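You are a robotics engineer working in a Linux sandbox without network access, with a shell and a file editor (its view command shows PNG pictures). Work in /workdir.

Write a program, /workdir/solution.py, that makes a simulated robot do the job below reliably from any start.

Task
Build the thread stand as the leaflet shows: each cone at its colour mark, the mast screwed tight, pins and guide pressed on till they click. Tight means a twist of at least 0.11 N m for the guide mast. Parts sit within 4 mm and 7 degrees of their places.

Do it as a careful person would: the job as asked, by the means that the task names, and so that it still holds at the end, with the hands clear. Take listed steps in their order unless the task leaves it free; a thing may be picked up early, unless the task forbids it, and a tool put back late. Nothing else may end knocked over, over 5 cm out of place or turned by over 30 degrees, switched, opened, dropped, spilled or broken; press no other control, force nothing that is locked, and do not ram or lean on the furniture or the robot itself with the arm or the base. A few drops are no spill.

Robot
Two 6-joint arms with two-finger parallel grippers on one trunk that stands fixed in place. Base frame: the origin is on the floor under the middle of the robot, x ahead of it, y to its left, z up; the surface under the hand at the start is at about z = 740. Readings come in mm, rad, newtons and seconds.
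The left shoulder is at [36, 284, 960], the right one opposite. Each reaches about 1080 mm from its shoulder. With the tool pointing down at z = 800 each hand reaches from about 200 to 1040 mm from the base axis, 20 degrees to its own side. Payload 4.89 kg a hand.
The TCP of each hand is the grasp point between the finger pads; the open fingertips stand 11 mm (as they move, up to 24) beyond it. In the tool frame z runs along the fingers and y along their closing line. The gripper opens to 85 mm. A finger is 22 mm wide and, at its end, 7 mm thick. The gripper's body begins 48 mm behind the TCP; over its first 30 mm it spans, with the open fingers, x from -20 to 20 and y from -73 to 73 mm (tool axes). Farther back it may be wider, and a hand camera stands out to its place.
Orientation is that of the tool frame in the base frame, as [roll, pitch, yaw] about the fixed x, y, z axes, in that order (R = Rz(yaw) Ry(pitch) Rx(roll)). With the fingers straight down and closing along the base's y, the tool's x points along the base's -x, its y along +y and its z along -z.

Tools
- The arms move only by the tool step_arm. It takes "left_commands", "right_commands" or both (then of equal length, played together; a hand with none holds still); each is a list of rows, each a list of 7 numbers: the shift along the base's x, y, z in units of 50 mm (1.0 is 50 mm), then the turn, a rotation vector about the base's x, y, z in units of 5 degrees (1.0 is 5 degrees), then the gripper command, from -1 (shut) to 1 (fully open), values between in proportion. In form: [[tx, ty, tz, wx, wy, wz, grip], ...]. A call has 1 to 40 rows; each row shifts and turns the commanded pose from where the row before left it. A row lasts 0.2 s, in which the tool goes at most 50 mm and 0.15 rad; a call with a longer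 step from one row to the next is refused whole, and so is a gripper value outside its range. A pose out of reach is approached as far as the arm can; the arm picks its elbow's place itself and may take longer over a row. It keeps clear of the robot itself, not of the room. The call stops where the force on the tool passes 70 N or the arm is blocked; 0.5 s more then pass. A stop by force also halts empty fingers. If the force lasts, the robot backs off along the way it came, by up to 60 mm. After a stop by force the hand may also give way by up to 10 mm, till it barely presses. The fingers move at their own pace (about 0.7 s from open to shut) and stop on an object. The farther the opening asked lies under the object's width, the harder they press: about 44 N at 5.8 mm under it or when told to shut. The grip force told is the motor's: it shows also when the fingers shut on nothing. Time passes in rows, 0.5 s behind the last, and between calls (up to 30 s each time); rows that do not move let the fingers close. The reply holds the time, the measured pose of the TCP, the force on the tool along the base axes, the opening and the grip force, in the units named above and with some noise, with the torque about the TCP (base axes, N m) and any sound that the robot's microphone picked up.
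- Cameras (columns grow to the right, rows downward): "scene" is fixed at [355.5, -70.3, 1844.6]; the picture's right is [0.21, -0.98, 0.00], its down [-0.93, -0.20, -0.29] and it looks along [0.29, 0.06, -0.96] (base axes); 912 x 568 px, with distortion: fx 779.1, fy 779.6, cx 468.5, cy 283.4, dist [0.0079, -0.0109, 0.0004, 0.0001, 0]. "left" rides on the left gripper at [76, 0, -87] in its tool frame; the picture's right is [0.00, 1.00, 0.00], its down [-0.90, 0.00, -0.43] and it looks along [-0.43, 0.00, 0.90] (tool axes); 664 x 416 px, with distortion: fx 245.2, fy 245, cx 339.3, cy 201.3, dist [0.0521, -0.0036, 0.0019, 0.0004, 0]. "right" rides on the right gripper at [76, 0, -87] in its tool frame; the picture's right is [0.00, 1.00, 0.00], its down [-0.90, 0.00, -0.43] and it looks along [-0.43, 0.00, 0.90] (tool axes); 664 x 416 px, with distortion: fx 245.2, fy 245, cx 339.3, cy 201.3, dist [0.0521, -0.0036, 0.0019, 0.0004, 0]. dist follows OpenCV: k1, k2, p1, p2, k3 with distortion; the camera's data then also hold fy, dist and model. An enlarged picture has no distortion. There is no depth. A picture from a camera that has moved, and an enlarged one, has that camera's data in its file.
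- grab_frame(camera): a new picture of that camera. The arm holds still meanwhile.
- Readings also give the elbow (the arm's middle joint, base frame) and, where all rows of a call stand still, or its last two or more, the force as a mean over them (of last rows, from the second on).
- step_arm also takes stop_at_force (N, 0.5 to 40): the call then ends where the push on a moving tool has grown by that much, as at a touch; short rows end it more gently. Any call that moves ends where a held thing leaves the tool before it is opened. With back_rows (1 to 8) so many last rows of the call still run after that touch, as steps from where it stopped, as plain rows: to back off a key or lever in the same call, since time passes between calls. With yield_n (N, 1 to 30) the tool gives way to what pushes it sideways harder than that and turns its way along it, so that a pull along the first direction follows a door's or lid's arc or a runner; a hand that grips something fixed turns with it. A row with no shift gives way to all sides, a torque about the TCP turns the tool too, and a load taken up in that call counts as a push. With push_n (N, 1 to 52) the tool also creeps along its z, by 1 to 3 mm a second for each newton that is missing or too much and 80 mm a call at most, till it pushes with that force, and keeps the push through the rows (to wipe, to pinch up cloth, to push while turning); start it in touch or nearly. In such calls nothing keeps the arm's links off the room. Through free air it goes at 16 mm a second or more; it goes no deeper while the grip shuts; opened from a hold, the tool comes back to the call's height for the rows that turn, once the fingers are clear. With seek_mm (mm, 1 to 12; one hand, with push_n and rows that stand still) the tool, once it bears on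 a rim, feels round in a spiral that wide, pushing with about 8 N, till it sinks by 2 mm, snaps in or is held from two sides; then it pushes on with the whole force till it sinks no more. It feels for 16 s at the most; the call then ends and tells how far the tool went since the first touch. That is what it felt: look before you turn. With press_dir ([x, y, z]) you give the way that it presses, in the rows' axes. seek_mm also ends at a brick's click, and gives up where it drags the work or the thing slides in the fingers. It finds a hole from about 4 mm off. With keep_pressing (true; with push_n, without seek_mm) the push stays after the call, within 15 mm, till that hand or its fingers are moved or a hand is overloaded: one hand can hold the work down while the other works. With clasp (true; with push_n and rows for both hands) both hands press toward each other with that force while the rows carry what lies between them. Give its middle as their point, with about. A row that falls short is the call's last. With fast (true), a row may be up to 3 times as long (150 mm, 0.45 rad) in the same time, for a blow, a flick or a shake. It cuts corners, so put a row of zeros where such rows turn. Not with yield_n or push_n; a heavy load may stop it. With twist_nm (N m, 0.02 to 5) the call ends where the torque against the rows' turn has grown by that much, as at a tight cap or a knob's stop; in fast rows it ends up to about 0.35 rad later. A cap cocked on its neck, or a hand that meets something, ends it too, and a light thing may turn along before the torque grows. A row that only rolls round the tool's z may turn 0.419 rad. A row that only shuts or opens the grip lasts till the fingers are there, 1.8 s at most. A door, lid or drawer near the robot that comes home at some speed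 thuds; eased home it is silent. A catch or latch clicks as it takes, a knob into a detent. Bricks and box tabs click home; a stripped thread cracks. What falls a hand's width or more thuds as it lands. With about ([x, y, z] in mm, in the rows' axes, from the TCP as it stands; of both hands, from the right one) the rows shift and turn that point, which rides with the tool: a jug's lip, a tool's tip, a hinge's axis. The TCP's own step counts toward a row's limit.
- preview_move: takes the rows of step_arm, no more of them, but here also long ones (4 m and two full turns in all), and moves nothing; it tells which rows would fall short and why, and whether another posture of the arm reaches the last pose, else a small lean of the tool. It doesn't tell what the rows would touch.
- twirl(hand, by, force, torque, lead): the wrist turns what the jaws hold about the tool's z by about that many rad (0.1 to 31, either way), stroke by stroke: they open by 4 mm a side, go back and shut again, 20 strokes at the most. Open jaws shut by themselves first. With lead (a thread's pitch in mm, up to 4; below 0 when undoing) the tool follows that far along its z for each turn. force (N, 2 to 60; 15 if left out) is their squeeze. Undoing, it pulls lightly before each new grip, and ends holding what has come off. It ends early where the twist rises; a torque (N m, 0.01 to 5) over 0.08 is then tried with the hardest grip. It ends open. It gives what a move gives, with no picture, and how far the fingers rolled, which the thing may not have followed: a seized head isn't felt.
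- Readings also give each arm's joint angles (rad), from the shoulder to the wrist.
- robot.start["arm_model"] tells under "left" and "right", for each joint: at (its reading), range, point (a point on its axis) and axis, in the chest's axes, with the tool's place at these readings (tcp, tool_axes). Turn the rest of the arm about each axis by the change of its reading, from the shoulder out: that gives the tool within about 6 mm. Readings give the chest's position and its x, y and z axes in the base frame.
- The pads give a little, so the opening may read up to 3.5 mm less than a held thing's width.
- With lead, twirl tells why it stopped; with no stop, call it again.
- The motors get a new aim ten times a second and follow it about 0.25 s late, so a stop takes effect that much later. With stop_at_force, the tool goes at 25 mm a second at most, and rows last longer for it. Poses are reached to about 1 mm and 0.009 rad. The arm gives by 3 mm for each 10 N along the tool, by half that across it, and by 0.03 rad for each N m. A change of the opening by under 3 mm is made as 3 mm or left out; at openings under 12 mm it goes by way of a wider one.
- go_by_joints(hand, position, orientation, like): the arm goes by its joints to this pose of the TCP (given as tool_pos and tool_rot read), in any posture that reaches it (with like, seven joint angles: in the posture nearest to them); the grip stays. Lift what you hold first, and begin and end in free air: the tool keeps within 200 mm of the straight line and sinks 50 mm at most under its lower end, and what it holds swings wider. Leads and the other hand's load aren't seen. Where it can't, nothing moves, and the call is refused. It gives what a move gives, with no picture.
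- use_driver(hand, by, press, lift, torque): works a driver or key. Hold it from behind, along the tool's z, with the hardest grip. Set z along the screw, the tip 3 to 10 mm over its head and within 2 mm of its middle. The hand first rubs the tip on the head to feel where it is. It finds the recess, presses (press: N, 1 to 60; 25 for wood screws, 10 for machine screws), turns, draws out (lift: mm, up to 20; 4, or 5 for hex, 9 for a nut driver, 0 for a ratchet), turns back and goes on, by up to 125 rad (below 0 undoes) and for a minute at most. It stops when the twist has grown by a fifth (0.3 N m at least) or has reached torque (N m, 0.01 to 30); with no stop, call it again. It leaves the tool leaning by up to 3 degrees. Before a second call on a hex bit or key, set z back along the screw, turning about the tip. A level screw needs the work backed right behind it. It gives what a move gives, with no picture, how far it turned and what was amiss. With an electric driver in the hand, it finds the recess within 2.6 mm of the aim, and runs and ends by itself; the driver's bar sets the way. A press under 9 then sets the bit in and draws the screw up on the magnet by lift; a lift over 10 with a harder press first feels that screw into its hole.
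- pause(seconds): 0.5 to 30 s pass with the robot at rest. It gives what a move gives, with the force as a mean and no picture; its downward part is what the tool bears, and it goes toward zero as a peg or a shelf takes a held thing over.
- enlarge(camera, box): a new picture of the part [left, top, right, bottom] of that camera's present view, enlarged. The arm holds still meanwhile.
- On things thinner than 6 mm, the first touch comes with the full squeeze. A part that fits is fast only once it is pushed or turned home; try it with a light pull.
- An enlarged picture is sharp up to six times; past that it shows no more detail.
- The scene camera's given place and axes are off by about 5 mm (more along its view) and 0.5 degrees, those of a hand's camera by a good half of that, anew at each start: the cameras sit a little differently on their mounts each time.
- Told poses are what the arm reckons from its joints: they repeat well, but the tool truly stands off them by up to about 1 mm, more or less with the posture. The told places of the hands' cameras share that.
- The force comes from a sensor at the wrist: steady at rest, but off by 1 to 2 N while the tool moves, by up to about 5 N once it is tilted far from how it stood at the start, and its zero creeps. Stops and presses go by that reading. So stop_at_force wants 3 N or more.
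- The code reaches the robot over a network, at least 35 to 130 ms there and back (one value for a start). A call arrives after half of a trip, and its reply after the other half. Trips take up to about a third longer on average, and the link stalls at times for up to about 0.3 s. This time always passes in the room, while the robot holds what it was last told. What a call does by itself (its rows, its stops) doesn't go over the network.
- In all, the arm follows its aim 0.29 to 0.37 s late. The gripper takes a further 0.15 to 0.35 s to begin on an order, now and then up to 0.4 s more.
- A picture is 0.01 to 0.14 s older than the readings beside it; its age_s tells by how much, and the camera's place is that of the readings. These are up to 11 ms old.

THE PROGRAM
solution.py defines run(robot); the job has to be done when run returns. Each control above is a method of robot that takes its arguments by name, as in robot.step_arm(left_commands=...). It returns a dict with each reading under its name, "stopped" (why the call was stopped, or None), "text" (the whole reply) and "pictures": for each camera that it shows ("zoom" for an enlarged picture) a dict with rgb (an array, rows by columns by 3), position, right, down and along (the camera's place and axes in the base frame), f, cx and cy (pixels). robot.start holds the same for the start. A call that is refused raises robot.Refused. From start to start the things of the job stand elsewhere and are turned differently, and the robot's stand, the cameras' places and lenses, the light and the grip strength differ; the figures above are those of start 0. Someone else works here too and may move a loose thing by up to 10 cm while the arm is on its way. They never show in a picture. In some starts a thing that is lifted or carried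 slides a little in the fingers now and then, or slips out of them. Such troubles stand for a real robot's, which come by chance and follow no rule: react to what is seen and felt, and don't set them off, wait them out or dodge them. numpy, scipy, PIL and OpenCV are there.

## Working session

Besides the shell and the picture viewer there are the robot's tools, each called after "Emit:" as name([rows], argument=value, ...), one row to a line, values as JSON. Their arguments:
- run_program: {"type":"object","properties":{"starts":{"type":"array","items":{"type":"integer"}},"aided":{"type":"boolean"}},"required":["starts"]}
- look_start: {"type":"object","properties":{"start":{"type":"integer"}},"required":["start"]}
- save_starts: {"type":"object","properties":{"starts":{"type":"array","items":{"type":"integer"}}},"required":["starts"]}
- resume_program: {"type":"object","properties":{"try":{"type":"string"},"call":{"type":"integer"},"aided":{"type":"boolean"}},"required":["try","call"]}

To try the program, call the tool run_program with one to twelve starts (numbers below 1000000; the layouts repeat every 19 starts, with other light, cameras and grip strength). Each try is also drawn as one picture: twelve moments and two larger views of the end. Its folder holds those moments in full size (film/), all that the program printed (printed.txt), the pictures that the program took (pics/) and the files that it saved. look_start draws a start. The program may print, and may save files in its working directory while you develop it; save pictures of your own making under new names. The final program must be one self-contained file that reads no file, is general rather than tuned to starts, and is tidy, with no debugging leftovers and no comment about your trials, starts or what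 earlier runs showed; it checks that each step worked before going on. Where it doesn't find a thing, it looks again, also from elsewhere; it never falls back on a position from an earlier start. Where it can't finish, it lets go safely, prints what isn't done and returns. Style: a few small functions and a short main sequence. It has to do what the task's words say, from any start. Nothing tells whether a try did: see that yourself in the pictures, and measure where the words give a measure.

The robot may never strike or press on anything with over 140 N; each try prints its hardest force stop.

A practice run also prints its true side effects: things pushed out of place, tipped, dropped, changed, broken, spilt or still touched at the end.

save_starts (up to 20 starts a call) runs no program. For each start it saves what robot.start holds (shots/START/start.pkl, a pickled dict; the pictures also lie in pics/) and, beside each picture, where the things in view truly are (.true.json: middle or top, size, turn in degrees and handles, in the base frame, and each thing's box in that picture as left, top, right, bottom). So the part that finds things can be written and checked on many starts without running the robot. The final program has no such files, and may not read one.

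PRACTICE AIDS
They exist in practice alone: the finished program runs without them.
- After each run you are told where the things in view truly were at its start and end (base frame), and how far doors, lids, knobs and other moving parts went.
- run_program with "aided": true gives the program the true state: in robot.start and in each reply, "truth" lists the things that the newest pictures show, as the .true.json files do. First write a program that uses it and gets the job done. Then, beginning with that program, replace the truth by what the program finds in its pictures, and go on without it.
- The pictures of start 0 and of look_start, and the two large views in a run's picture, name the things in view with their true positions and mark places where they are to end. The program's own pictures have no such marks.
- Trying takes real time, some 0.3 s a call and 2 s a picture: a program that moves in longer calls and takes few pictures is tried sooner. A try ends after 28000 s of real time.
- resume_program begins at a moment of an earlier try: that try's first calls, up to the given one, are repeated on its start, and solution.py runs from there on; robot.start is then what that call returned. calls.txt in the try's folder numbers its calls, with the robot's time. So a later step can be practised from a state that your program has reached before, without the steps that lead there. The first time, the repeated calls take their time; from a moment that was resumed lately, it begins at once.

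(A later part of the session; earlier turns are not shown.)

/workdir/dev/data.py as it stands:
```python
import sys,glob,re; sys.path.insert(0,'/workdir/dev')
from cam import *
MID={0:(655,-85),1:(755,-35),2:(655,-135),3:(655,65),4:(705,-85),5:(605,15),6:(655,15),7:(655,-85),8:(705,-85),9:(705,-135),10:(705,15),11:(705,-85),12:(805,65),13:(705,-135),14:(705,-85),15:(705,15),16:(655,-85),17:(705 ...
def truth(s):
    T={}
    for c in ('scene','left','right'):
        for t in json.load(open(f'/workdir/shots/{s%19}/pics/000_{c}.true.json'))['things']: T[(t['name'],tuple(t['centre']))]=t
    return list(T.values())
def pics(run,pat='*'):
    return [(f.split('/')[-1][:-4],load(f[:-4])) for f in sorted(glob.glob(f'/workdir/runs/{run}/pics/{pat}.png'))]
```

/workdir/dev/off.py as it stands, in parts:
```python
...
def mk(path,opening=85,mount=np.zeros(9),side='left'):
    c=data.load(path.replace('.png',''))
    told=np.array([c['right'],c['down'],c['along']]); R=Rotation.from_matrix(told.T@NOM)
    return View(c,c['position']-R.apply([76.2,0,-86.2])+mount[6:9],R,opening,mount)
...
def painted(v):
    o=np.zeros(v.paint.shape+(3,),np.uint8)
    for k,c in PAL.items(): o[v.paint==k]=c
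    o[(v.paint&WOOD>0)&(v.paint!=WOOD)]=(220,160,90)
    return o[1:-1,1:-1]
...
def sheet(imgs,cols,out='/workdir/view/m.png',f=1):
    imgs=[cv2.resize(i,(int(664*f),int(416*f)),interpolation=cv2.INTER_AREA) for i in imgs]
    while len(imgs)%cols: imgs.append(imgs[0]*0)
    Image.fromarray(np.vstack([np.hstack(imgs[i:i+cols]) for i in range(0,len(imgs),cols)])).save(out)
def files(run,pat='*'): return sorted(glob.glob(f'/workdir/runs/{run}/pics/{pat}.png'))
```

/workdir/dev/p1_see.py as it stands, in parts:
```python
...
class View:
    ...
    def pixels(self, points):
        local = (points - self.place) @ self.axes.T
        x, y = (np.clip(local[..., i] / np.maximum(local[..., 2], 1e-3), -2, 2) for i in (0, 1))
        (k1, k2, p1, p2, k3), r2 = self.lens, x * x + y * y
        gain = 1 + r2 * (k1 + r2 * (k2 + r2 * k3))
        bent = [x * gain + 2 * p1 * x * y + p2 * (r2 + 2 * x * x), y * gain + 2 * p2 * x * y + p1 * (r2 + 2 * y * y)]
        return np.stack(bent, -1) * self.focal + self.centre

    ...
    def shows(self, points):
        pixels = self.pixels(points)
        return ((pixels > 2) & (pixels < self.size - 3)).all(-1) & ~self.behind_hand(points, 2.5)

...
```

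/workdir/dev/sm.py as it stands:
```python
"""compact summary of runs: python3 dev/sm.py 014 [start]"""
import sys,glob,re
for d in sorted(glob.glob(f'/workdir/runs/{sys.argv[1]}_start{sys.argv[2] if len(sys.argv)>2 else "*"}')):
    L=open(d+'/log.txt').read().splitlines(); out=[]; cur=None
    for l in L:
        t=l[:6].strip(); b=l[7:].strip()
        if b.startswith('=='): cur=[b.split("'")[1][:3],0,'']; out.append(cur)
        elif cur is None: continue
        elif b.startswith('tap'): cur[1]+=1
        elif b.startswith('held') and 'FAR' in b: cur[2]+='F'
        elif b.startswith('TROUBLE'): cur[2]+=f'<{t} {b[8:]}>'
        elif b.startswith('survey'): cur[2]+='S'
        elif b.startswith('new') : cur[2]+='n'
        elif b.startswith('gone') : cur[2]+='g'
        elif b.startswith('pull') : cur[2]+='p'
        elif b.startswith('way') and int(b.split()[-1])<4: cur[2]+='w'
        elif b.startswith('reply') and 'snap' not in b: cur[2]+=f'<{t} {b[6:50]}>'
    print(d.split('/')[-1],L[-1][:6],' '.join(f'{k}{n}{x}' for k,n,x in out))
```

Emit:
run_program(starts=[6,7,8,9,10,11,13,14,15,16,17,18], aided=true)

```text
start 6: the program ran to its end; ended at 712 s after 410 calls; force stops 0; side effects: none; picture: runs/015_start6/film.png
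truly, at the start (base frame, mm): spool dish middle [526.0, 19.0, 745.0], turned 141.0 degrees; felt pad middle [585.0, 418.0, 744.0], turned 96.0 degrees; cone holder middle [627.0, -223.0, 760.0], turned 38.0 degrees; yellow thread cone middle [940.0, -302.0, 795.0], turned -92.0 degrees; spool dish middle [622.0, 242.0, 745.0], turned 98.0 degrees; felt pad middle [458.0, 362.0, 744.0], turned 99.0 degrees; cone holder middle [819.0, -107.0, 760.0], turned 81.0 degrees; red thread cone middle [805.0, -424.0, 795.0], turned 176.0 degrees; spool dish middle [526.0, 509.0, 745.0], turned -106.0 degrees; felt pad middle [798.0, 502.0, 744.0], turned -78.0 degrees; cone holder middle [807.0, -250.0, 760.0], turned 156.0 degrees; blue thread cone middle [713.0, -222.0, 795.0], turned 88.0 degrees; spool pin middle [770.0, 371.0, 798.0], turned -102.0 degrees; spool pin middle [760.0, 324.0, 798.0], turned -102.0 degrees; spool pin middle [750.0, 277.0, 798.0], turned -102.0 degrees; guide mast middle [739.0, 225.0, 841.0], turned -102.0 degrees
truly, at the end (base frame, mm): spool dish middle [656.0, 110.0, 766.0], turned 122.0 degrees; felt pad middle [656.0, 109.0, 769.0], turned 94.0 degrees; cone holder middle [656.0, 14.0, 793.0], turned -7.0 degrees; yellow thread cone middle [653.0, 111.0, 828.0], turned -92.0 degrees; spool dish middle [655.0, 15.0, 766.0], turned 98.0 degrees; felt pad middle [655.0, 15.0, 769.0], turned 103.0 degrees; cone holder middle [655.0, 110.0, 793.0], turned 81.0 degrees; red thread cone middle [654.0, 16.0, 828.0], turned 131.0 degrees; spool dish middle [655.0, -80.0, 766.0], turned -103.0 degrees; felt pad middle [655.0, -81.0, 769.0], turned -76.0 degrees; cone holder middle [655.0, -80.0, 793.0], turned 142.0 degrees; blue thread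 cone middle [655.0, -79.0, 828.0], turned 73.0 degrees; spool pin middle [655.0, 110.0, 800.0], turned -28.0 degrees; spool pin middle [655.0, 15.0, 800.0], turned -28.0 degrees; spool pin middle [655.0, -80.0, 800.0], turned -42.0 degrees; guide mast middle [727.0, 15.0, 856.0], turned -103.0 degrees

start 7: the program ran to its end; ended at 686 s after 420 calls; force stops 0; side effects: none; picture: runs/015_start7/film.png
truly, at the start (base frame, mm): spool dish middle [640.0, 225.0, 745.0], turned 35.0 degrees; felt pad middle [758.0, 377.0, 744.0], turned 73.0 degrees; cone holder middle [495.0, -208.0, 760.0], turned 28.0 degrees; yellow thread cone middle [826.0, -348.0, 795.0], turned 2.0 degrees; spool dish middle [620.0, 133.0, 745.0], turned 73.0 degrees; felt pad middle [487.0, -29.0, 744.0], turned 96.0 degrees; cone holder middle [644.0, -402.0, 760.0], turned -26.0 degrees; red thread cone middle [903.0, -462.0, 795.0], turned -20.0 degrees; spool dish middle [505.0, 366.0, 745.0], turned 114.0 degrees; felt pad middle [481.0, 84.0, 744.0], turned 69.0 degrees; cone holder middle [663.0, -274.0, 760.0], turned 109.0 degrees; blue thread cone middle [734.0, -369.0, 795.0], turned 7.0 degrees; spool pin middle [797.0, 294.0, 798.0], turned -81.0 degrees; spool pin middle [804.0, 247.0, 798.0], turned -81.0 degrees; spool pin middle [811.0, 199.0, 798.0], turned -81.0 degrees; guide mast middle [820.0, 146.0, 841.0], turned -81.0 degrees
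truly, at the end (base frame, mm): spool dish middle [655.0, -86.0, 766.0], turned 26.0 degrees; felt pad middle [656.0, -180.0, 769.0], turned 109.0 degrees; cone holder middle [655.0, -85.0, 793.0], turned 23.0 degrees; yellow thread cone middle [654.0, 9.0, 828.0], turned 2.0 degrees; spool dish middle [655.0, 10.0, 766.0], turned 33.0 degrees; felt pad middle [656.0, 10.0, 769.0], turned 113.0 degrees; red thread cone middle [655.0, -85.0, 828.0], turned 29.0 degrees; spool dish middle [655.0, -180.0, 766.0], turned 116.0 degrees; felt pad middle [655.0, -85.0, 769.0], turned 67.0 degrees; cone holder middle [656.0, 10.0, 793.0], turned 169.0 degrees; blue thread cone middle [656.0, -179.0, 828.0], turned -53.0 degrees; spool pin middle [655.0, -85.0, 800.0], turned -22.0 degrees; guide mast middle [727.0, -85.0, 856.0], turned -81.0 degrees; thread guide middle [693.0, -86.0, 946.0], turned -89.0 degrees

start 8: the program ran to its end; ended at 737 s after 421 calls; force stops 0; side effects: none; picture: runs/015_start8/film.png
truly, at the start (base frame, mm): spool dish middle [730.0, 297.0, 745.0], turned -46.0 degrees; felt pad middle [631.0, 286.0, 744.0], turned -82.0 degrees; cone holder middle [842.0, -134.0, 760.0], turned -7.0 degrees; yellow thread cone middle [788.0, -424.0, 795.0], turned 93.0 degrees; spool dish middle [865.0, -57.0, 745.0], turned 164.0 degrees; felt pad middle [637.0, 419.0, 744.0], turned 133.0 degrees; cone holder middle [714.0, -330.0, 760.0], turned -77.0 degrees; red thread cone middle [878.0, -476.0, 795.0], turned 91.0 degrees; spool dish middle [854.0, 397.0, 745.0], turned -59.0 degrees; felt pad middle [668.0, 107.0, 744.0], turned 86.0 degrees; cone holder middle [882.0, -209.0, 760.0], turned 98.0 degrees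; blue thread cone middle [856.0, -292.0, 795.0], turned -102.0 degrees; spool pin middle [827.0, 256.0, 798.0], turned -88.0 degrees; spool pin middle [829.0, 208.0, 798.0], turned -88.0 degrees; spool pin middle [831.0, 160.0, 798.0], turned -88.0 degrees; guide mast middle [833.0, 106.0, 841.0], turned -88.0 degrees
truly, at the end (base frame, mm): spool dish middle [705.0, -84.0, 766.0], turned -62.0 degrees; felt pad middle [704.0, -85.0, 769.0], turned -74.0 degrees; cone holder middle [704.0, 10.0, 793.0], turned -7.0 degrees; yellow thread cone middle [704.0, 10.0, 828.0], turned 93.0 degrees; spool dish middle [704.0, 10.0, 766.0], turned 119.0 degrees; felt pad middle [706.0, -180.0, 769.0], turned 150.0 degrees; cone holder middle [705.0, -179.0, 793.0], turned -77.0 degrees; red thread cone middle [704.0, -86.0, 828.0], turned 136.0 degrees; spool dish middle [705.0, -180.0, 766.0], turned -18.0 degrees; felt pad middle [704.0, 10.0, 769.0], turned 29.0 degrees; cone holder middle [704.0, -85.0, 793.0], turned 68.0 degrees; blue thread cone middle [705.0, -180.0, 828.0], turned -162.0 degrees; spool pin middle [705.0, 10.0, 800.0], turned -29.0 degrees; spool pin middle [705.0, -85.0, 800.0], turned -29.0 degrees; guide mast middle [777.0, -85.0, 856.0], turned -88.0 degrees; thread guide middle [743.0, -85.0, 946.0], turned -90.0 degrees

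start 9: the program ran to its end; ended at 795 s after 447 calls; force stops 0; side effects: none; picture: runs/015_start9/film.png
truly, at the start (base frame, mm): spool dish middle [868.0, -31.0, 745.0], turned 167.0 degrees; felt pad middle [623.0, 62.0, 744.0], turned 22.0 degrees; cone holder middle [742.0, -344.0, 760.0], turned -55.0 degrees; yellow thread cone middle [858.0, -391.0, 795.0], turned -117.0 degrees; spool dish middle [758.0, 309.0, 745.0], turned -93.0 degrees; felt pad middle [574.0, -49.0, 744.0], turned 121.0 degrees; cone holder middle [570.0, -169.0, 760.0], turned -6.0 degrees; red thread cone middle [941.0, -519.0, 795.0], turned 67.0 degrees; spool dish middle [601.0, 160.0, 745.0], turned -178.0 degrees; felt pad middle [642.0, 365.0, 744.0], turned 70.0 degrees; cone holder middle [820.0, -473.0, 760.0], turned -104.0 degrees; blue thread cone middle [855.0, -272.0, 795.0], turned 83.0 degrees; spool pin middle [823.0, 234.0, 798.0], turned -91.0 degrees; spool pin middle [822.0, 186.0, 798.0], turned -91.0 degrees; spool pin middle [821.0, 138.0, 798.0], turned -91.0 degrees; guide mast middle [820.0, 84.0, 841.0], turned -91.0 degrees
truly, at the end (base frame, mm): spool dish middle [706.0, -40.0, 766.0], turned 153.0 degrees; felt pad middle [705.0, -135.0, 769.0], turned 22.0 degrees; cone holder middle [704.0, -135.0, 793.0], turned -55.0 degrees; yellow thread cone middle [704.0, -40.0, 828.0], turned -117.0 degrees; spool dish middle [704.0, -230.0, 766.0], turned -94.0 degrees; felt pad middle [706.0, -40.0, 769.0], turned 115.0 degrees; cone holder middle [705.0, -40.0, 793.0], turned -6.0 degrees; red thread cone middle [703.0, -136.0, 828.0], turned 112.0 degrees; spool dish middle [706.0, -134.0, 766.0], turned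 168.0 degrees; felt pad middle [706.0, -230.0, 769.0], turned -12.0 degrees; cone holder middle [704.0, -229.0, 793.0], turned -135.0 degrees; blue thread cone middle [704.0, -230.0, 828.0], turned 23.0 degrees; spool pin middle [705.0, -40.0, 800.0], turned -31.0 degrees; spool pin middle [705.0, -135.0, 800.0], turned -150.0 degrees; spool pin middle [705.0, -230.0, 800.0], turned -1.0 degrees; guide mast middle [777.0, -135.0, 856.0], turned -91.0 degrees
 302.6 TROUBLE the pad is not in the jaws

start 10: the program ran to its end; ended at 734 s after 425 calls; force stops 0; side effects: none; picture: runs/015_start10/film.png
truly, at the start (base frame, mm): spool dish middle [563.0, -21.0, 745.0], turned 40.0 degrees; felt pad middle [573.0, 81.0, 744.0], turned 171.0 degrees; cone holder middle [586.0, -482.0, 760.0], turned -99.0 degrees; yellow thread cone middle [785.0, -349.0, 795.0], turned -94.0 degrees; spool dish middle [558.0, 418.0, 745.0], turned -136.0 degrees; felt pad middle [751.0, 469.0, 744.0], turned -102.0 degrees; cone holder middle [765.0, -452.0, 760.0], turned -24.0 degrees; red thread cone middle [853.0, -447.0, 795.0], turned -80.0 degrees; spool dish middle [743.0, 289.0, 745.0], turned 98.0 degrees; felt pad middle [510.0, 209.0, 744.0], turned 118.0 degrees; cone holder middle [830.0, -262.0, 760.0], turned 71.0 degrees; blue thread cone middle [735.0, -212.0, 795.0], turned -89.0 degrees; spool pin middle [867.0, 408.0, 798.0], turned -97.0 degrees; spool pin middle [861.0, 360.0, 798.0], turned -97.0 degrees; spool pin middle [856.0, 313.0, 798.0], turned -97.0 degrees; guide mast middle [850.0, 259.0, 841.0], turned -97.0 degrees
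truly, at the end (base frame, mm): spool dish middle [705.0, 109.0, 766.0], turned 29.0 degrees; felt pad middle [705.0, 109.0, 769.0], turned -167.0 degrees; yellow thread cone middle [705.0, 111.0, 828.0], turned -94.0 degrees; spool dish middle [705.0, -80.0, 766.0], turned -137.0 degrees; cone holder middle [704.0, 15.0, 793.0], turned 22.0 degrees; red thread cone middle [705.0, 14.0, 828.0], turned 11.0 degrees; spool dish middle [705.0, 14.0, 766.0], turned 98.0 degrees; felt pad middle [705.0, 15.0, 769.0], turned 114.0 degrees; cone holder middle [705.0, 109.0, 793.0], turned 57.0 degrees; blue thread cone middle [705.0, -80.0, 828.0], turned -119.0 degrees; spool pin middle [705.0, 110.0, 800.0], turned -21.0 degrees; spool pin middle [704.0, 15.0, 800.0], turned -20.0 degrees; guide mast middle [777.0, 15.0, 856.0], turned -97.0 degrees; thread guide middle [743.0, 15.0, 946.0], turned -90.0 degrees
 289.3 TROUBLE the pad is not between the jaws

start 11: the program ran to its end; ended at 813 s after 438 calls; force stops 0; side effects: none; picture: runs/015_start11/film.png
truly, at the start (base frame, mm): spool dish middle [552.0, 40.0, 745.0], turned -61.0 degrees; felt pad middle [685.0, 170.0, 744.0], turned -167.0 degrees; cone holder middle [856.0, -86.0, 760.0], turned 63.0 degrees; yellow thread cone middle [819.0, -397.0, 795.0], turned -105.0 degrees; spool dish middle [540.0, 365.0, 745.0], turned -30.0 degrees; felt pad middle [559.0, 233.0, 744.0], turned 148.0 degrees; cone holder middle [701.0, -285.0, 760.0], turned -163.0 degrees; red thread cone middle [918.0, -413.0, 795.0], turned -75.0 degrees; spool dish middle [654.0, 381.0, 745.0], turned -2.0 degrees; felt pad middle [925.0, 252.0, 744.0], turned -96.0 degrees; cone holder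 middle [839.0, -305.0, 760.0], turned 48.0 degrees; blue thread cone middle [856.0, -208.0, 795.0], turned 99.0 degrees; spool pin middle [796.0, 306.0, 798.0], turned -88.0 degrees; spool pin middle [798.0, 259.0, 798.0], turned -88.0 degrees; spool pin middle [800.0, 211.0, 798.0], turned -88.0 degrees; guide mast middle [802.0, 157.0, 841.0], turned -88.0 degrees
truly, at the end (base frame, mm): spool dish middle [706.0, 10.0, 766.0], turned -78.0 degrees; felt pad middle [706.0, 10.0, 769.0], turned -173.0 degrees; cone holder middle [705.0, 9.0, 793.0], turned 67.0 degrees; yellow thread cone middle [706.0, 10.0, 828.0], turned -105.0 degrees; spool dish middle [705.0, -181.0, 766.0], turned 14.0 degrees; felt pad middle [704.0, -85.0, 769.0], turned 132.0 degrees; cone holder middle [706.0, -86.0, 793.0], turned -157.0 degrees; red thread cone middle [705.0, -84.0, 828.0], turned -30.0 degrees; spool dish middle [705.0, -84.0, 766.0], turned -18.0 degrees; felt pad middle [705.0, -181.0, 769.0], turned -71.0 degrees; cone holder middle [704.0, -179.0, 793.0], turned 21.0 degrees; blue thread cone middle [703.0, -180.0, 828.0], turned 39.0 degrees; spool pin middle [706.0, 10.0, 800.0], turned -29.0 degrees; spool pin middle [705.0, -85.0, 800.0], turned -28.0 degrees; guide mast middle [777.0, -85.0, 856.0], turned -58.0 degrees; thread guide middle [743.0, -85.0, 946.0], turned -90.0 degrees
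 243.3 TROUBLE the pad is not in the jaws

start 13: the program ran to its end; ended at 687 s after 416 calls; force stops 0; side effects: none; picture: runs/015_start13/film.png
truly, at the start (base frame, mm): spool dish middle [724.0, 75.0, 745.0], turned -81.0 degrees; felt pad middle [524.0, 5.0, 744.0], turned 8.0 degrees; cone holder middle [571.0, -138.0, 760.0], turned 35.0 degrees; yellow thread cone middle [694.0, -561.0, 795.0], turned 104.0 degrees; spool dish middle [729.0, 182.0, 745.0], turned 160.0 degrees; felt pad middle [615.0, 220.0, 744.0], turned 94.0 degrees; cone holder middle [807.0, -472.0, 760.0], turned -170.0 degrees; red thread cone middle [791.0, -588.0, 795.0], turned -100.0 degrees; spool dish middle [618.0, 117.0, 745.0], turned 153.0 degrees; felt pad middle [642.0, 328.0, 744.0], turned -174.0 degrees; cone holder middle [833.0, -408.0, 760.0], turned 91.0 degrees; blue thread cone middle [672.0, -358.0, 795.0], turned -131.0 degrees; spool pin middle [834.0, 221.0, 798.0], turned -81.0 degrees; spool pin middle [842.0, 174.0, 798.0], turned -81.0 degrees; spool pin middle [850.0, 126.0, 798.0], turned -81.0 degrees; guide mast middle [859.0, 73.0, 841.0], turned -81.0 degrees
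truly, at the end (base frame, mm): spool dish middle [705.0, -39.0, 766.0], turned -93.0 degrees; felt pad middle [705.0, -40.0, 769.0], turned -23.0 degrees; cone holder middle [704.0, -39.0, 793.0], turned 5.0 degrees; yellow thread cone middle [703.0, -39.0, 828.0], turned 105.0 degrees; spool dish middle [705.0, -230.0, 766.0], turned -125.0 degrees; felt pad middle [705.0, -135.0, 769.0], turned 95.0 degrees; red thread cone middle [705.0, -134.0, 828.0], turned -55.0 degrees; spool dish middle [706.0, -135.0, 766.0], turned 140.0 degrees; felt pad middle [705.0, -230.0, 769.0], turned -97.0 degrees; cone holder middle [705.0, -135.0, 793.0], turned 46.0 degrees; blue thread cone middle [707.0, -230.0, 828.0], turned 169.0 degrees; spool pin middle [705.0, -40.0, 800.0], turned -20.0 degrees; spool pin middle [705.0, -135.0, 799.0], turned -20.0 degrees; spool pin middle [705.0, -230.0, 800.0], turned -35.0 degrees; guide mast middle [777.0, -135.0, 856.0], turned -80.0 degrees; thread guide middle [743.0, -135.0, 946.0], turned -90.0 degrees

start 14: the program ran to its end; ended at 785 s after 574 calls; force stops 0; side effects: none; picture: runs/015_start14/film.png
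truly, at the start (base frame, mm): spool dish middle [649.0, 142.0, 745.0], turned -11.0 degrees; felt pad middle [779.0, 437.0, 744.0], turned -125.0 degrees; cone holder middle [587.0, -105.0, 760.0], turned -130.0 degrees; yellow thread cone middle [827.0, -428.0, 795.0], turned 175.0 degrees; spool dish middle [575.0, 311.0, 745.0], turned 23.0 degrees; felt pad middle [669.0, 312.0, 744.0], turned 109.0 degrees; cone holder middle [830.0, -599.0, 760.0], turned -53.0 degrees; red thread cone middle [920.0, -491.0, 795.0], turned -67.0 degrees; spool dish middle [551.0, 143.0, 745.0], turned 35.0 degrees; felt pad middle [557.0, 22.0, 744.0], turned -107.0 degrees; cone holder middle [727.0, -401.0, 760.0], turned -68.0 degrees; blue thread cone middle [814.0, -285.0, 795.0], turned 152.0 degrees; spool pin middle [852.0, 275.0, 798.0], turned -110.0 degrees; spool pin middle [836.0, 229.0, 798.0], turned -110.0 degrees; spool pin middle [820.0, 184.0, 798.0], turned -110.0 degrees; guide mast middle [801.0, 134.0, 841.0], turned -110.0 degrees
truly, at the end (base frame, mm): spool dish middle [705.0, 10.0, 766.0], turned -27.0 degrees; felt pad middle [704.0, -85.0, 777.0], turned -123.0 degrees; cone holder middle [587.0, -105.0, 760.0], turned -130.0 degrees; yellow thread cone middle [827.0, -428.0, 795.0], turned 175.0 degrees; spool dish middle [705.0, -180.0, 766.0], turned 69.0 degrees; felt pad middle [706.0, -85.0, 769.0], turned 111.0 degrees; cone holder middle [830.0, -599.0, 760.0], turned -53.0 degrees; red thread cone middle [920.0, -491.0, 795.0], turned -67.0 degrees; spool dish middle [705.0, -85.0, 766.0], turned 22.0 degrees; felt pad middle [705.0, 10.0, 769.0], turned -138.0 degrees; cone holder middle [727.0, -401.0, 760.0], turned -68.0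 degrees; blue thread cone middle [814.0, -285.0, 795.0], turned 152.0 degrees; spool pin middle [706.0, 10.0, 800.0], turned -19.0 degrees; spool pin middle [705.0, -85.0, 799.0], turned -19.0 degrees; spool pin middle [704.0, -180.0, 799.0], turned -34.0 degrees; guide mast middle [802.0, 133.0, 841.0], turned -110.0 degrees
Stopped: no  pad is to be found. Not done: pad, holder, holder, holder, mast, cone, cone, cone, guide
 264.8 TROUBLE the pad is not in the jaws
 303.8 TROUBLE the pad is not in the jaws
 482.6 TROUBLE no pad is to be found
 636.9 TROUBLE no pad is to be found
 781.4 TROUBLE no pad is to be found

start 15: the program ran to its end; ended at 602 s after 418 calls; force stops 0; side effects: none; picture: runs/015_start15/film.png
truly, at the start (base frame, mm): spool dish middle [591.0, -116.0, 745.0], turned -13.0 degrees; felt pad middle [605.0, 357.0, 744.0], turned -168.0 degrees; cone holder middle [840.0, 36.0, 760.0], turned 70.0 degrees; yellow thread cone middle [916.0, -321.0, 795.0], turned -147.0 degrees; spool dish middle [857.0, 126.0, 745.0], turned -97.0 degrees; felt pad middle [675.0, 261.0, 744.0], turned 130.0 degrees; cone holder middle [677.0, -307.0, 760.0], turned -4.0 degrees; red thread cone middle [793.0, -251.0, 795.0], turned 101.0 degrees; spool dish middle [680.0, 459.0, 745.0], turned 95.0 degrees; felt pad middle [585.0, 463.0, 744.0], turned -109.0 degrees; cone holder middle [702.0, -377.0, 760.0], turned 106.0 degrees; blue thread cone middle [860.0, -143.0, 795.0], turned -118.0 degrees; spool pin middle [774.0, 367.0, 798.0], turned -66.0 degrees; spool pin middle [793.0, 323.0, 798.0], turned -66.0 degrees; spool pin middle [813.0, 279.0, 798.0], turned -66.0 degrees; guide mast middle [835.0, 230.0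, 841.0], turned -66.0 degrees
truly, at the end (base frame, mm): spool dish middle [591.0, -116.0, 745.0], turned -13.0 degrees; felt pad middle [605.0, 357.0, 744.0], turned -168.0 degrees; cone holder middle [840.0, 36.0, 760.0], turned 70.0 degrees; yellow thread cone middle [916.0, -321.0, 795.0], turned -147.0 degrees; spool dish middle [857.0, 126.0, 745.0], turned -97.0 degrees; felt pad middle [675.0, 261.0, 744.0], turned 130.0 degrees; cone holder middle [677.0, -307.0, 760.0], turned -4.0 degrees; red thread cone middle [793.0, -251.0, 795.0], turned 101.0 degrees; spool dish middle [680.0, 459.0, 745.0], turned 95.0 degrees; felt pad middle [585.0, 463.0, 744.0], turned -109.0 degrees; cone holder middle [702.0, -377.0, 760.0], turned 106.0 degrees; blue thread cone middle [860.0, -143.0, 795.0], turned -118.0 degrees; spool pin middle [705.0, 110.0, 799.0], turned -21.0 degrees; spool pin middle [744.0, -8.0, 767.0], turned 26.0 degrees; spool pin middle [704.0, 15.0, 799.0], turned -36.0 degrees; guide mast middle [835.0, 230.0, 841.0], turned -66.0 degrees
Stopped: no  pin is to be found. Not done: pin, dish, dish, dish, pad, pad, pad, holder, holder, holder, mast, cone, cone, cone, guide
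 101.0 TROUBLE the pin is not in the jaws
 285.1 TROUBLE no pin is to be found
 439.8 TROUBLE no pin is to be found
 598.1 TROUBLE no pin is to be found

start 16: the program ran to its end; ended at 680 s after 396 calls; force stops 0; side effects: none; picture: runs/015_start16/film.png
truly, at the start (base frame, mm): spool dish middle [513.0, -48.0, 745.0], turned -136.0 degrees; felt pad middle [578.0, 394.0, 744.0], turned 167.0 degrees; cone holder middle [581.0, -520.0, 760.0], turned 96.0 degrees; yellow thread cone middle [878.0, -370.0, 795.0], turned 121.0 degrees; spool dish middle [787.0, 397.0, 745.0], turned 65.0 degrees; felt pad middle [542.0, 66.0, 744.0], turned 24.0 degrees; cone holder middle [736.0, -311.0, 760.0], turned 151.0 degrees; red thread cone middle [746.0, -591.0, 795.0], turned 79.0 degrees; spool dish middle [597.0, 248.0, 745.0], turned 90.0 degrees; felt pad middle [506.0, 149.0, 744.0], turned 161.0 degrees; cone holder middle [757.0, -463.0, 760.0], turned -177.0 degrees; blue thread cone middle [639.0, -333.0, 795.0], turned 111.0 degrees; spool pin middle [802.0, 275.0, 798.0], turned -112.0 degrees; spool pin middle [784.0, 231.0, 798.0], turned -112.0 degrees; spool pin middle [766.0, 186.0, 798.0], turned -112.0 degrees; guide mast middle [747.0, 136.0, 841.0], turned -112.0 degrees
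truly, at the end (base frame, mm): spool dish middle [655.0, 10.0, 766.0], turned -148.0 degrees; felt pad middle [654.0, -180.0, 769.0], turned 158.0 degrees; yellow thread cone middle [657.0, 11.0, 828.0], turned 121.0 degrees; spool dish middle [655.0, -181.0, 766.0], turned 50.0 degrees; felt pad middle [655.0, 10.0, 769.0], turned 36.0 degrees; cone holder middle [656.0, 10.0, 793.0], turned -179.0 degrees; red thread cone middle [654.0, -85.0, 828.0], turned 139.0 degrees; spool dish middle [655.0, -86.0, 766.0], turned 90.0 degrees; felt pad middle [655.0, -85.0, 769.0], turned 158.0 degrees; cone holder middle [654.0, -85.0, 793.0], turned -177.0 degrees; blue thread cone middle [653.0, -180.0, 828.0], turned 81.0 degrees; spool pin middle [656.0, 10.0, 800.0], turned -22.0 degrees; spool pin middle [655.0, -85.0, 800.0], turned -21.0 degrees; spool pin middle [655.0, -180.0, 800.0], turned -37.0 degrees; guide mast middle [727.0, -85.0, 856.0], turned -111.0 degrees; thread guide middle [693.0, -85.0, 946.0], turned -91.0 degrees

start 17: the program ran to its end; ended at 767 s after 395 calls; force stops 0; side effects: none; picture: runs/015_start17/film.png
truly, at the start (base frame, mm): spool dish middle [677.0, 358.0, 745.0], turned 37.0 degrees; felt pad middle [638.0, 232.0, 744.0], turned 172.0 degrees; cone holder middle [1004.0, -391.0, 760.0], turned 89.0 degrees; yellow thread cone middle [909.0, -325.0, 795.0], turned 128.0 degrees; spool dish middle [743.0, 456.0, 745.0], turned 156.0 degrees; felt pad middle [577.0, -40.0, 744.0], turned 0.0 degrees; cone holder middle [715.0, -226.0, 760.0], turned -4.0 degrees; red thread cone middle [781.0, -302.0, 795.0], turned -76.0 degrees; spool dish middle [638.0, 494.0, 745.0], turned -95.0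 degrees; felt pad middle [583.0, 346.0, 744.0], turned -173.0 degrees; cone holder middle [875.0, -194.0, 760.0], turned 71.0 degrees; blue thread cone middle [858.0, -38.0, 795.0], turned 158.0 degrees; spool pin middle [835.0, 403.0, 798.0], turned -79.0 degrees; spool pin middle [844.0, 355.0, 798.0], turned -79.0 degrees; spool pin middle [853.0, 308.0, 798.0], turned -79.0 degrees; guide mast middle [863.0, 255.0, 841.0], turned -79.0 degrees
truly, at the end (base frame, mm): spool dish middle [704.0, 110.0, 766.0], turned 22.0 degrees; felt pad middle [705.0, 15.0, 769.0], turned 164.0 degrees; yellow thread cone middle [702.0, 111.0, 828.0], turned 128.0 degrees; spool dish middle [705.0, 15.0, 766.0], turned 141.0 degrees; felt pad middle [705.0, 110.0, 769.0], turned 0.0 degrees; cone holder middle [704.0, 110.0, 793.0], turned -4.0 degrees; red thread cone middle [704.0, 16.0, 828.0], turned -120.0 degrees; spool dish middle [705.0, -80.0, 766.0], turned -111.0 degrees; felt pad middle [705.0, -80.0, 769.0], turned -170.0 degrees; cone holder middle [704.0, 15.0, 793.0], turned 67.0 degrees; blue thread cone middle [703.0, -80.0, 828.0], turned 129.0 degrees; spool pin middle [705.0, 15.0, 800.0], turned -18.0 degrees; guide mast middle [777.0, 15.0, 856.0], turned -79.0 degrees; thread guide middle [743.0, 15.0, 946.0], turned -90.0 degrees

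start 18: the program ran to its end; ended at 696 s after 407 calls; force stops 0; side effects: none; picture: runs/015_start18/film.png
truly, at the start (base frame, mm): spool dish middle [559.0, 88.0, 745.0], turned -83.0 degrees; felt pad middle [575.0, -47.0, 744.0], turned 111.0 degrees; cone holder middle [563.0, -176.0, 760.0], turned -132.0 degrees; yellow thread cone middle [719.0, -335.0, 795.0], turned -84.0 degrees; spool dish middle [531.0, 179.0, 745.0], turned 13.0 degrees; felt pad middle [769.0, 402.0, 744.0], turned 152.0 degrees; cone holder middle [689.0, -441.0, 760.0], turned -148.0 degrees; red thread cone middle [712.0, -552.0, 795.0], turned 103.0 degrees; spool dish middle [618.0, 271.0, 745.0], turned 33.0 degrees; felt pad middle [688.0, 127.0, 744.0], turned 41.0 degrees; cone holder middle [957.0, -525.0, 760.0], turned 97.0 degrees; blue thread cone middle [907.0, -378.0, 795.0], turned -79.0 degrees; spool pin middle [833.0, 294.0, 798.0], turned -109.0 degrees; spool pin middle [818.0, 249.0, 798.0], turned -109.0 degrees; spool pin middle [802.0, 203.0, 798.0], turned -109.0 degrees; guide mast middle [785.0, 152.0, 841.0], turned -109.0 degrees
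truly, at the end (base frame, mm): spool dish middle [705.0, 9.0, 766.0], turned -86.0 degrees; felt pad middle [706.0, 10.0, 769.0], turned 113.0 degrees; cone holder middle [706.0, 9.0, 793.0], turned -132.0 degrees; yellow thread cone middle [705.0, 10.0, 828.0], turned -84.0 degrees; spool dish middle [705.0, -86.0, 766.0], turned -5.0 degrees; felt pad middle [704.0, -180.0, 769.0], turned -176.0 degrees; cone holder middle [705.0, -85.0, 793.0], turned -149.0 degrees; red thread cone middle [705.0, -85.0, 828.0], turned 148.0 degrees; spool dish middle [704.0, -180.0, 766.0], turned 78.0 degrees; felt pad middle [705.0, -85.0, 769.0], turned 40.0 degrees; cone holder middle [705.0, -180.0, 793.0], turned 97.0 degrees; blue thread cone middle [705.0, -180.0, 828.0], turned -139.0 degrees; spool pin middle [705.0, 10.0, 800.0], turned -18.0 degrees; spool pin middle [705.0, -85.0, 800.0], turned -154.0 degrees; spool pin middle [705.0, -180.0, 799.0], turned -3.0 degrees; guide mast middle [777.0, -85.0, 856.0], turned -93.0 degrees
```

```bash
cd /workdir
python3 dev/sm.py 015; grep -h -B6 -A1 "TROUBLE the p.. is not in" runs/015_start{9,11,14,15}/log.txt | cut -c1-210
```

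```text
015_start10  733.4 pin1 pin1 pin2 dis1 dis1 dis1 pad1<244.0 left None stopped in row 1 (left hand): the >F pad1 pad0<289.3 the pad is not between the jaws>gnS pad1<329.2 left None stopped in row 1 (left hand): the > hol1 hol1 hol1 mas1p con1 con1 con1 gui1
015_start11  812.9 pin1 pin1 pin1 dis1 dis1 dis1 pad0<240.4 left None stopped in row 1 (left hand): the ><243.3 the pad is not in the jaws>nS pad1 pad1 pad1 hol1 hol1 hol1 mas1p con1 con1 con1 gui4
015_start13  687.4 pin1 pin1 pin1 dis1 dis1 dis1 pad1 pad1 pad1 hol1 hol1 hol1 mas1p con1 con1 con1 gui1
015_start14  784.9 pin1 pin1 pin2g dis1n dis1 dis1 pad1 pad0<264.8 left thud stopped in row 8 (left hand): the ><264.8 the pad is not in the jaws>nS pad1<303.8 the pad is not in the jaws><305.1 right thud None [708.2 -82.5 872.2 -0.2  7.2>S pad1 pad0SSSSS<482.6 no pad is to be found>S pad0SSSSS<636.9 no pad is to be found>S pad0SSSSS<781.4 no pad is to be found>
015_start15  601.8 pin1 pin0<101.0 left thud stopped in row 13 (left hand): the><101.0 the pin is not in the jaws>nS pin1 pin0SSSSS<285.1 no pin is to be found>S pin0SSSSS<439.8 no pin is to be found>S pin0SSSSS<598.1 no pin is to be found>
015_start16  680.2 pin1 pin1 pin1 dis1 dis1 dis1 pad1<240.4 left None stopped in row 3 (left hand): the > pad1 pad1<288.0 left None stopped in row 1 (left hand): the > hol1 hol1 hol1 mas1Fp con1 con1 con1 gui1
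015_start17  767.2 pin1 pin1 pin1 dis1 dis1 dis1 pad1 pad1 pad1 hol1 hol1 hol1 mas1p con1 con1 con1 gui1
015_start18  695.8 pin1 pin1 pin1 dis1 dis1 dis1 pad1 pad1 pad1 hol1 hol1 hol1 mas1p con1 con1 con1 gui2
015_start6  711.9 pin1 pin1 pin1 dis1 dis1 dis1 pad1 pad1 pad1 hol1 hol1 hol1 mas1p con1 con1 con1 gui4
015_start7  686.4 pin1 pin1 pin3 dis1 dis1 dis1 pad1 pad1<262.0 left None stopped in row 1 (left hand): the > pad1<288.0 left None stopped in row 1 (left hand): the > hol1 hol1 hol1 mas1p con1 con1 con1 gui4
015_start8  736.8 pin1 pin1 pin1 dis1 dis1 dis1 pad1 pad1 pad1<284.7 left None stopped in row 1 (left hand): the > hol1 hol1 hol1 mas1p con1 con1 con1 gui4
015_start9  795.0 pin1 pin3 pin1 dis1 dis1 dis1 pad1 pad1<277.0 left None stopped in row 3 (left hand): the >F pad0<301.5 left None stopped in row 3 (left hand): the ><302.6 the pad is not in the jaws>nS pad1 hol1 hol1 hol1 mas1p con1 con1 con1 gui2wp
 291.7 grasp pad left [633.6 360.3 766.2  0.0 16.0  0.0] 36
 295.9   truth pad [-0.3 0.4 0.7] tilt 0 yaw 70.0
 295.9 seen [638.3 362.5 740.0] [-0.5 2.2 0.0] [0.0 0.0 0.0] 0.73
 298.7   truth pad [-0.9 0.2 0.7] tilt 0 yaw 70.0
 298.7 low [0.3 -0.1 -0.6 -0.3 -0.2 -0.0] [0.2 -0.0 0.0] 0.52
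 301.5   reply left None stopped in row 3 (left hand): the held thing left the tool; the commanded pose is now the measured one [633.1 362.6 795.4 -0.3 15.9 -0.0] [-0.3 0.0 -0.8] 45.2 0.0
 302.6 TROUBLE the pad is not in the jaws
 306.6 new pad [637.8 360.8 740.0] 1.0
--
 230.8 grasp pad left [686.2 167.4 764.0 30.0  0.0  0.0] 40
 234.7   truth pad [1.1 1.7 0.1] tilt 0 yaw -167.0
 234.7 seen [686.5 165.9 740.0] [0.3 -1.5 0.0] [0.0 0.0 0.0] 0.81
 237.7   truth pad [0.8 1.0 0.1] tilt 0 yaw -167.0
 237.7 low [-0.2 -0.2 -0.8 -0.1 -0.0 -0.1] [-0.1 -0.1 0.0] 0.64
 240.4   reply left None stopped in row 1 (left hand): the held thing left the tool; the commanded pose is now the measured one [686.3 165.8 763.7 29.9 -0.0 -0.1] [0.3 0.9 0.0] 46.9 0.1
 243.3 TROUBLE the pad is not in the jaws
 247.4 new pad [685.3 164.4 740.0] 1.0
--
 252.4 grasp pad left [672.1 313.2 764.0  0.0  0.0  0.0] 40
 255.6   truth pad [0.1 -1.7 0.6] tilt 0 yaw 109.0
 255.6 seen [674.0 314.4 740.0] [1.9 1.2 0.0] [0.0 0.0 0.0] 0.78
 258.4   truth pad [-0.8 -1.1 0.6] tilt 0 yaw 109.0
 258.4 low [-0.3 0.0 -0.2 -0.3 -0.3 -0.3] [-0.2 0.2 0.0] 0.61
 264.8   reply left thud stopped in row 8 (left hand): the held thing left the tool; the commanded pose is now the measured one [697.7 169.9 919.9 -0.2 -0.3  0.1] [0.6 0.4 0.1] 44.5 0.2
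 264.8 TROUBLE the pad is not in the jaws
 266.4 new pad [681.5 259.5 740.0] 1.0
--
 299.4   truth pin [-0.4 -0.7 0.6] tilt 0 yaw -19.0
 299.4 socket [1.5 0.3 0.0] 0.72
 299.4   truth pad [-0.5 -2.0 1.0] tilt 0 yaw 112.0
 299.4 held [-0.4 -0.6 1.4][0.2 -0.3 0.0] 0.53 | [1.1 -0.6 0.1][0.1 -1.4 0.0] 0.50 | 
 301.2   aimed [0.3 -0.3 3.4]
 303.8 tap (0, 0) [0.6 -0.3 -4.7] [0.3 0.7 -0.2]
 303.8 TROUBLE the pad is not in the jaws
 305.1   reply right thud None [708.2 -82.5 872.2 -0.2  7.2  0.1] [0.7 0.7 0.0] 49.7 0.0
--
  86.6 grasp pin left [792.0 321.6 827.0 -45.0  0.0  0.0] 39
  89.5   truth pin [0.8 2.0 0.3] tilt 0 yaw -66.0
  89.5 seen [793.0 322.3 746.0] [1.0 0.7 0.0] [0.0 0.0 0.0] 0.64
  93.8   truth pin [-0.2 1.3 0.3] tilt 0 yaw -66.0
  93.8 low [0.2 0.5 -0.3 0.1 -0.1 0.5] [1.0 -0.4 0.0] 0.69
 101.0   reply left thud stopped in row 13 (left hand): the held thing left the tool; the commanded pose is now the measured one [712.3 13.3 950.8 -0.2  0.1  0.3] [0.3 0.2 0.5] 0.0 27.7
 101.0 TROUBLE the pin is not in the jaws
 122.9 new dish [842.0 34.5 740.0] 0.63
```

```bash
cd /workdir; grep -h "slid" runs/013_start3/log.txt | sed -n 4,9p; grep -h "left the tool" runs/015*/log.txt | awk '{print $1,$7,$8,$(NF-1),$NF}' | tr '\n' ';'; echo; for s in 6 7 8 9 10 11 13 14 16 17 18; do awk '/== \(.pad., 0/{f=1} /== \(.holder/{f=0} f' runs/015_start$s/log.txt | grep slid | awk '{printf "%s ", $0}' | sed 's/ *[0-9.]* slid//g; s/stopped in row/S/g'; echo; done; grep -n -A3 -B3 " 240\.[0-9]" runs/015_start11/calls.txt | cut -c1-200 | head -20
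```

```text
 277.6 slid 26.092316060905773 [-0.2 0.4 -1.0] 43.5
 298.4 slid 46.53455592856653 [-0.4 0.8 -4.8] 42.8
 323.2 slid 48.46668609360131 [0.0 0.9 -4.0] 43.5
 347.3 slid 15.445111433675606 [-1.8 -0.5 -1.8] 38.8
 377.0 slid 0.4074998210232934 [0.9 -0.4 3.4] 38.0
 405.5 slid 0.37038491546627483 [0.4 0.2 1.7] 36.5
244.0 row 1 47.7 0.8;329.2 row 1 46.8 0.9;240.4 row 1 46.9 0.1;264.8 row 8 44.5 0.2;101.0 row 13 0.0 27.7;240.4 row 3 45.2 3.5;288.0 row 1 45.2 1.9;262.0 row 1 44.4 1.4;288.0 row 1 47.6 1.2;284.7 row 1 45.2 4.3;277.0 row 3 44.5 1.9;301.5 row 3 45.2 0.0;
 [0.6 -0.8 1.0] [0.2 0.3 0.6] 44.8 [-0.4 0.2 0.1] [0.1 0.5 0.4] 44.4 [-0.8 -0.2 0.7] [0.7 0.2 0.9] 44.8  
 [-0.6 -0.0 0.3] [0.7 -0.8 -0.2] 44.4 [0.7 -0.2 0.8] [0.3 0.1 -0.1] 44.4 [0.4 0.1 0.3] [0.5 -0.2 0.0] 44.4  
 [0.3 0.1 0.5] [0.6 0.1 0.3] 43.6 [1.0 0.2 37.1] [-0.3 0.0 1.1] 43.6 S 4 (le [0.7 0.2 1.3] [0.0 -0.2 2.1] 43.6 [0.6 -0.7 -1.0] [-0.4 0.6 0.3] 44.8  
 [-0.3 -0.1 -0.4] [-0.2 -0.3 0.0] 44.5 [-0.3 -0.3 0.2] [0.0 -0.7 0.6] 44.5 [0.4 -0.2 -0.0] [0.0 0.8 1.3] 44.9  
 [-0.5 0.1 -0.4] [0.0 0.2 1.4] 44.3 [0.7 -0.6 0.1] [0.1 0.4 1.0] 44.7 [0.1 0.7 -0.5] [0.0 0.0 1.1] 44.3  
 [0.2 0.5 -0.5] [-0.1 -1.8 0.9] 45.2 [-0.3 0.1 0.3] [-0.2 -0.9 1.2] 45.2 [-0.2 0.4 32.4] [0.7 0.3 1.2] 43.9 S 5 (le [0.1 -0.1 0.3] [0.0 0.6 1.2] 43.9  
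 [0.3 -0.4 -0.0] [-0.2 -0.3 0.0] 44.3 [0.3 -0.2 0.6] [-0.4 0.0 0.1] 45.1 [-0.0 -0.4 1.3] [-0.3 0.1 -0.3] 44.8  
 [0.7 0.4 -1.5] [0.4 -0.2 -0.4] 45.5 [-0.5 -0.2 0.7] [0.3 0.0 0.5] 45.2  
 [-0.4 -0.0 0.3] [-0.9 0.2 0.7] 45.2 [-0.4 -0.4 0.5] [-0.3 0.7 0.1] 44.5 [-0.4 0.1 -0.0] [1.1 1.9 1.1] 44.8  
 [0.9 -0.3 -0.4] [-0.2 0.8 0.8] 44.9 [0.5 0.5 -0.1] [-0.5 0.8 0.5] 45.2 [0.1 0.3 0.9] [-0.4 0.4 0.5] 44.9  
 [0.4 0.3 -0.5] [0.4 0.3 -0.1] 44.5 [-0.6 0.2 -0.3] [0.6 0.0 0.1] 45.2 [0.1 0.2 -0.6] [0.4 0.3 -0.2] 44.9  
166-166 236.4 s step_arm
167-167 237.7 s step_arm
168-168 237.8 s enlarge
169:169 240.4 s step_arm
170-170 242.4 s step_arm
171-171 243.3 s step_arm
172-172 244.7 s step_arm
```

```bash
cd /workdir/dev; cat > t17.py <<'E'
from off import *
import sys
run='015_start15'; T=np.array([744,-8,767.]); c=[]
for f in files(run,'*[fh]t'):
    if int(f.split('/')[-1][:3])<75: continue
    v=mk(f)
    if v.shows(T[None])[0]: c.append((f,v))
print(len(c),[f.split('/')[-1] for f,v in c][:14])
ims=[];ps=[]
for f,v in c[:6]:
    u=tuple(map(float,v.pixels(T)))
    cut=lambda im:cv2.resize(cv2.getRectSubPix(im,(222,139),u),(664,416),interpolation=cv2.INTER_CUBIC)
    ims.append(cut(v.picture['rgb'])); ps.append(cut(painted(v)))
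sheet(ims[:3]+ps[:3]+ims[3:]+ps[3:],3,f=.6)
E
python3 t17.py
```

```text
82 ['086_left.png', '088_left.png', '095_left.png', '099_right.png', '101_right.png', '108_left.png', '136_left.png', '139_left.png', '145_left.png', '149_right.png', '151_right.png', '163_left.png', '166_left.png', '173_right.png']
```

View /workdir/view/m.png

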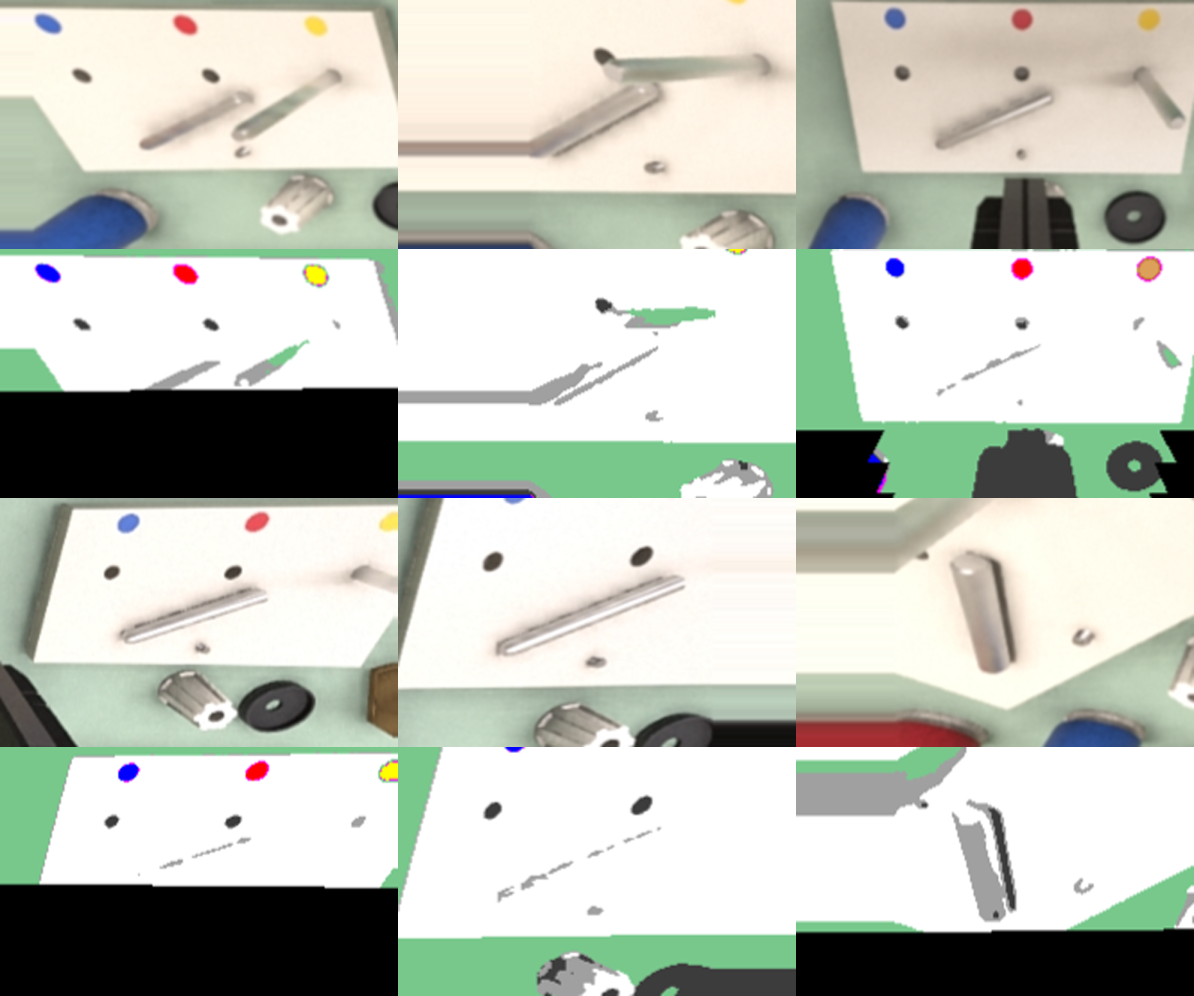

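```bash
cd /workdir; for k in pin dish pad holder cone mast guide; do echo -n "$k "; grep -h "CONFIRM $k" runs/015*/log.txt | python3 -c "
import sys,re,numpy as np
np.set_printoptions(suppress=True,linewidth=200)
A=np.array([[float(x) for x in re.findall(r'-?\d+\.?\d*',l)] for l in sys.stdin]); print(len(A),'mean',A.mean(0)[1:].round(2),'sd',A.std(0)[1:4].round(2),'maxxy',np.hypot(A[:,1],A[:,2]).max().round(1),'min',A.min(0)[-2:])"; done; for k in pin dish pad holder cone mast guide; do echo -n "$k first taps: "; for f in runs/015*/log.txt; do awk -v k="'$k'" '/== /{on=index($0,k)} on&&/ tap /' $f; done | python3 -c "
import sys,re,numpy as np
L=[[float(x) for x in re.findall(r'-?\d+\.\d+',l)][1:4] for l in sys.stdin]; A=np.array(L); ok=A[:,2]<-2.8+1.4*('$k'=='mast')
print(len(A),ok.sum(),'ok mean',A[ok].mean(0).round(2),'fails',A[~ok].round(1).tolist()[:16])"; done
```

```text
pin 35 mean [ 0.55  0.31 -0.21  0.18  0.26  0.    0.7   1.  ] sd [0.83 0.23 0.34] maxxy 2.7 min [0.58 1.  ]
dish 33 mean [0.08 0.12 0.15 0.   0.   0.   0.67 1.  ] sd [0.69 0.51 0.24] maxxy 1.6 min [0.58 1.  ]
pad 32 mean [-0.62  0.12  2.4   0.    0.    0.    0.53  0.83] sd [0.65 0.53 1.18] maxxy 2.6 min [0.41 0.79]
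holder 30 mean [ 0.1   0.13 -0.13  0.    0.    0.    0.46  0.79] sd [0.52 0.57 0.47] maxxy 1.4 min [0.39 0.67]
cone 30 mean [-1.38  0.44  1.05  0.    0.    0.    0.71  0.69] sd [0.65 0.83 0.56] maxxy 2.8 min [0.65 0.67]
mast 10 mean [ 0.74  0.11 -0.59  0.    0.    0.    0.58  1.  ] sd [0.96 0.6  1.23] maxxy 2.7 min [0.5 1. ]
guide 10 mean [-0.58  0.12 -0.6   0.    0.   -0.04  0.82  1.  ] sd [0.29 0.49 0.23] maxxy 1.3 min [0.77 1.  ]
pin first taps: 41 35 ok mean [ 0.66  0.09 -4.08] fails [[0.1, 0.2, 0.1], [0.1, 0.0, -0.2], [0.0, 0.8, 0.1], [-1.0, 0.5, 0.2], [0.4, 0.3, -0.9], [0.2, 0.3, -0.9]]
dish first taps: 33 33 ok mean [ 0.06  0.07 -4.99] fails []
pad first taps: 33 33 ok mean [ 0.07  0.05 -5.02] fails []
holder first taps: 30 30 ok mean [ 0.12  0.01 -5.06] fails []
cone first taps: 30 30 ok mean [ 0.02  0.03 -4.93] fails []
mast first taps: 10 10 ok mean [ 1.05  0.21 -2.96] fails []
guide first taps: 24 10 ok mean [-0.58  0.07 -5.02] fails [[-0.2, -0.2, -1.8], [-0.6, -0.3, -1.9], [-0.4, 0.1, -0.6], [-0.4, 0.1, -2.0], [-0.5, -0.2, -2.1], [0.1, 0.2, -0.7], [0.3, 0.3, -0.7], [0.1, -0.6, -2.1], [-0.7, -0.4, -1.3], [1.6, -0.1, 0.6], [-0.9, -0.0, -2.5], [-0.6, -0.3, -0.9], [0.9, -0.4, 0.4], [-0.7, -0.2, -1.9]]
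```

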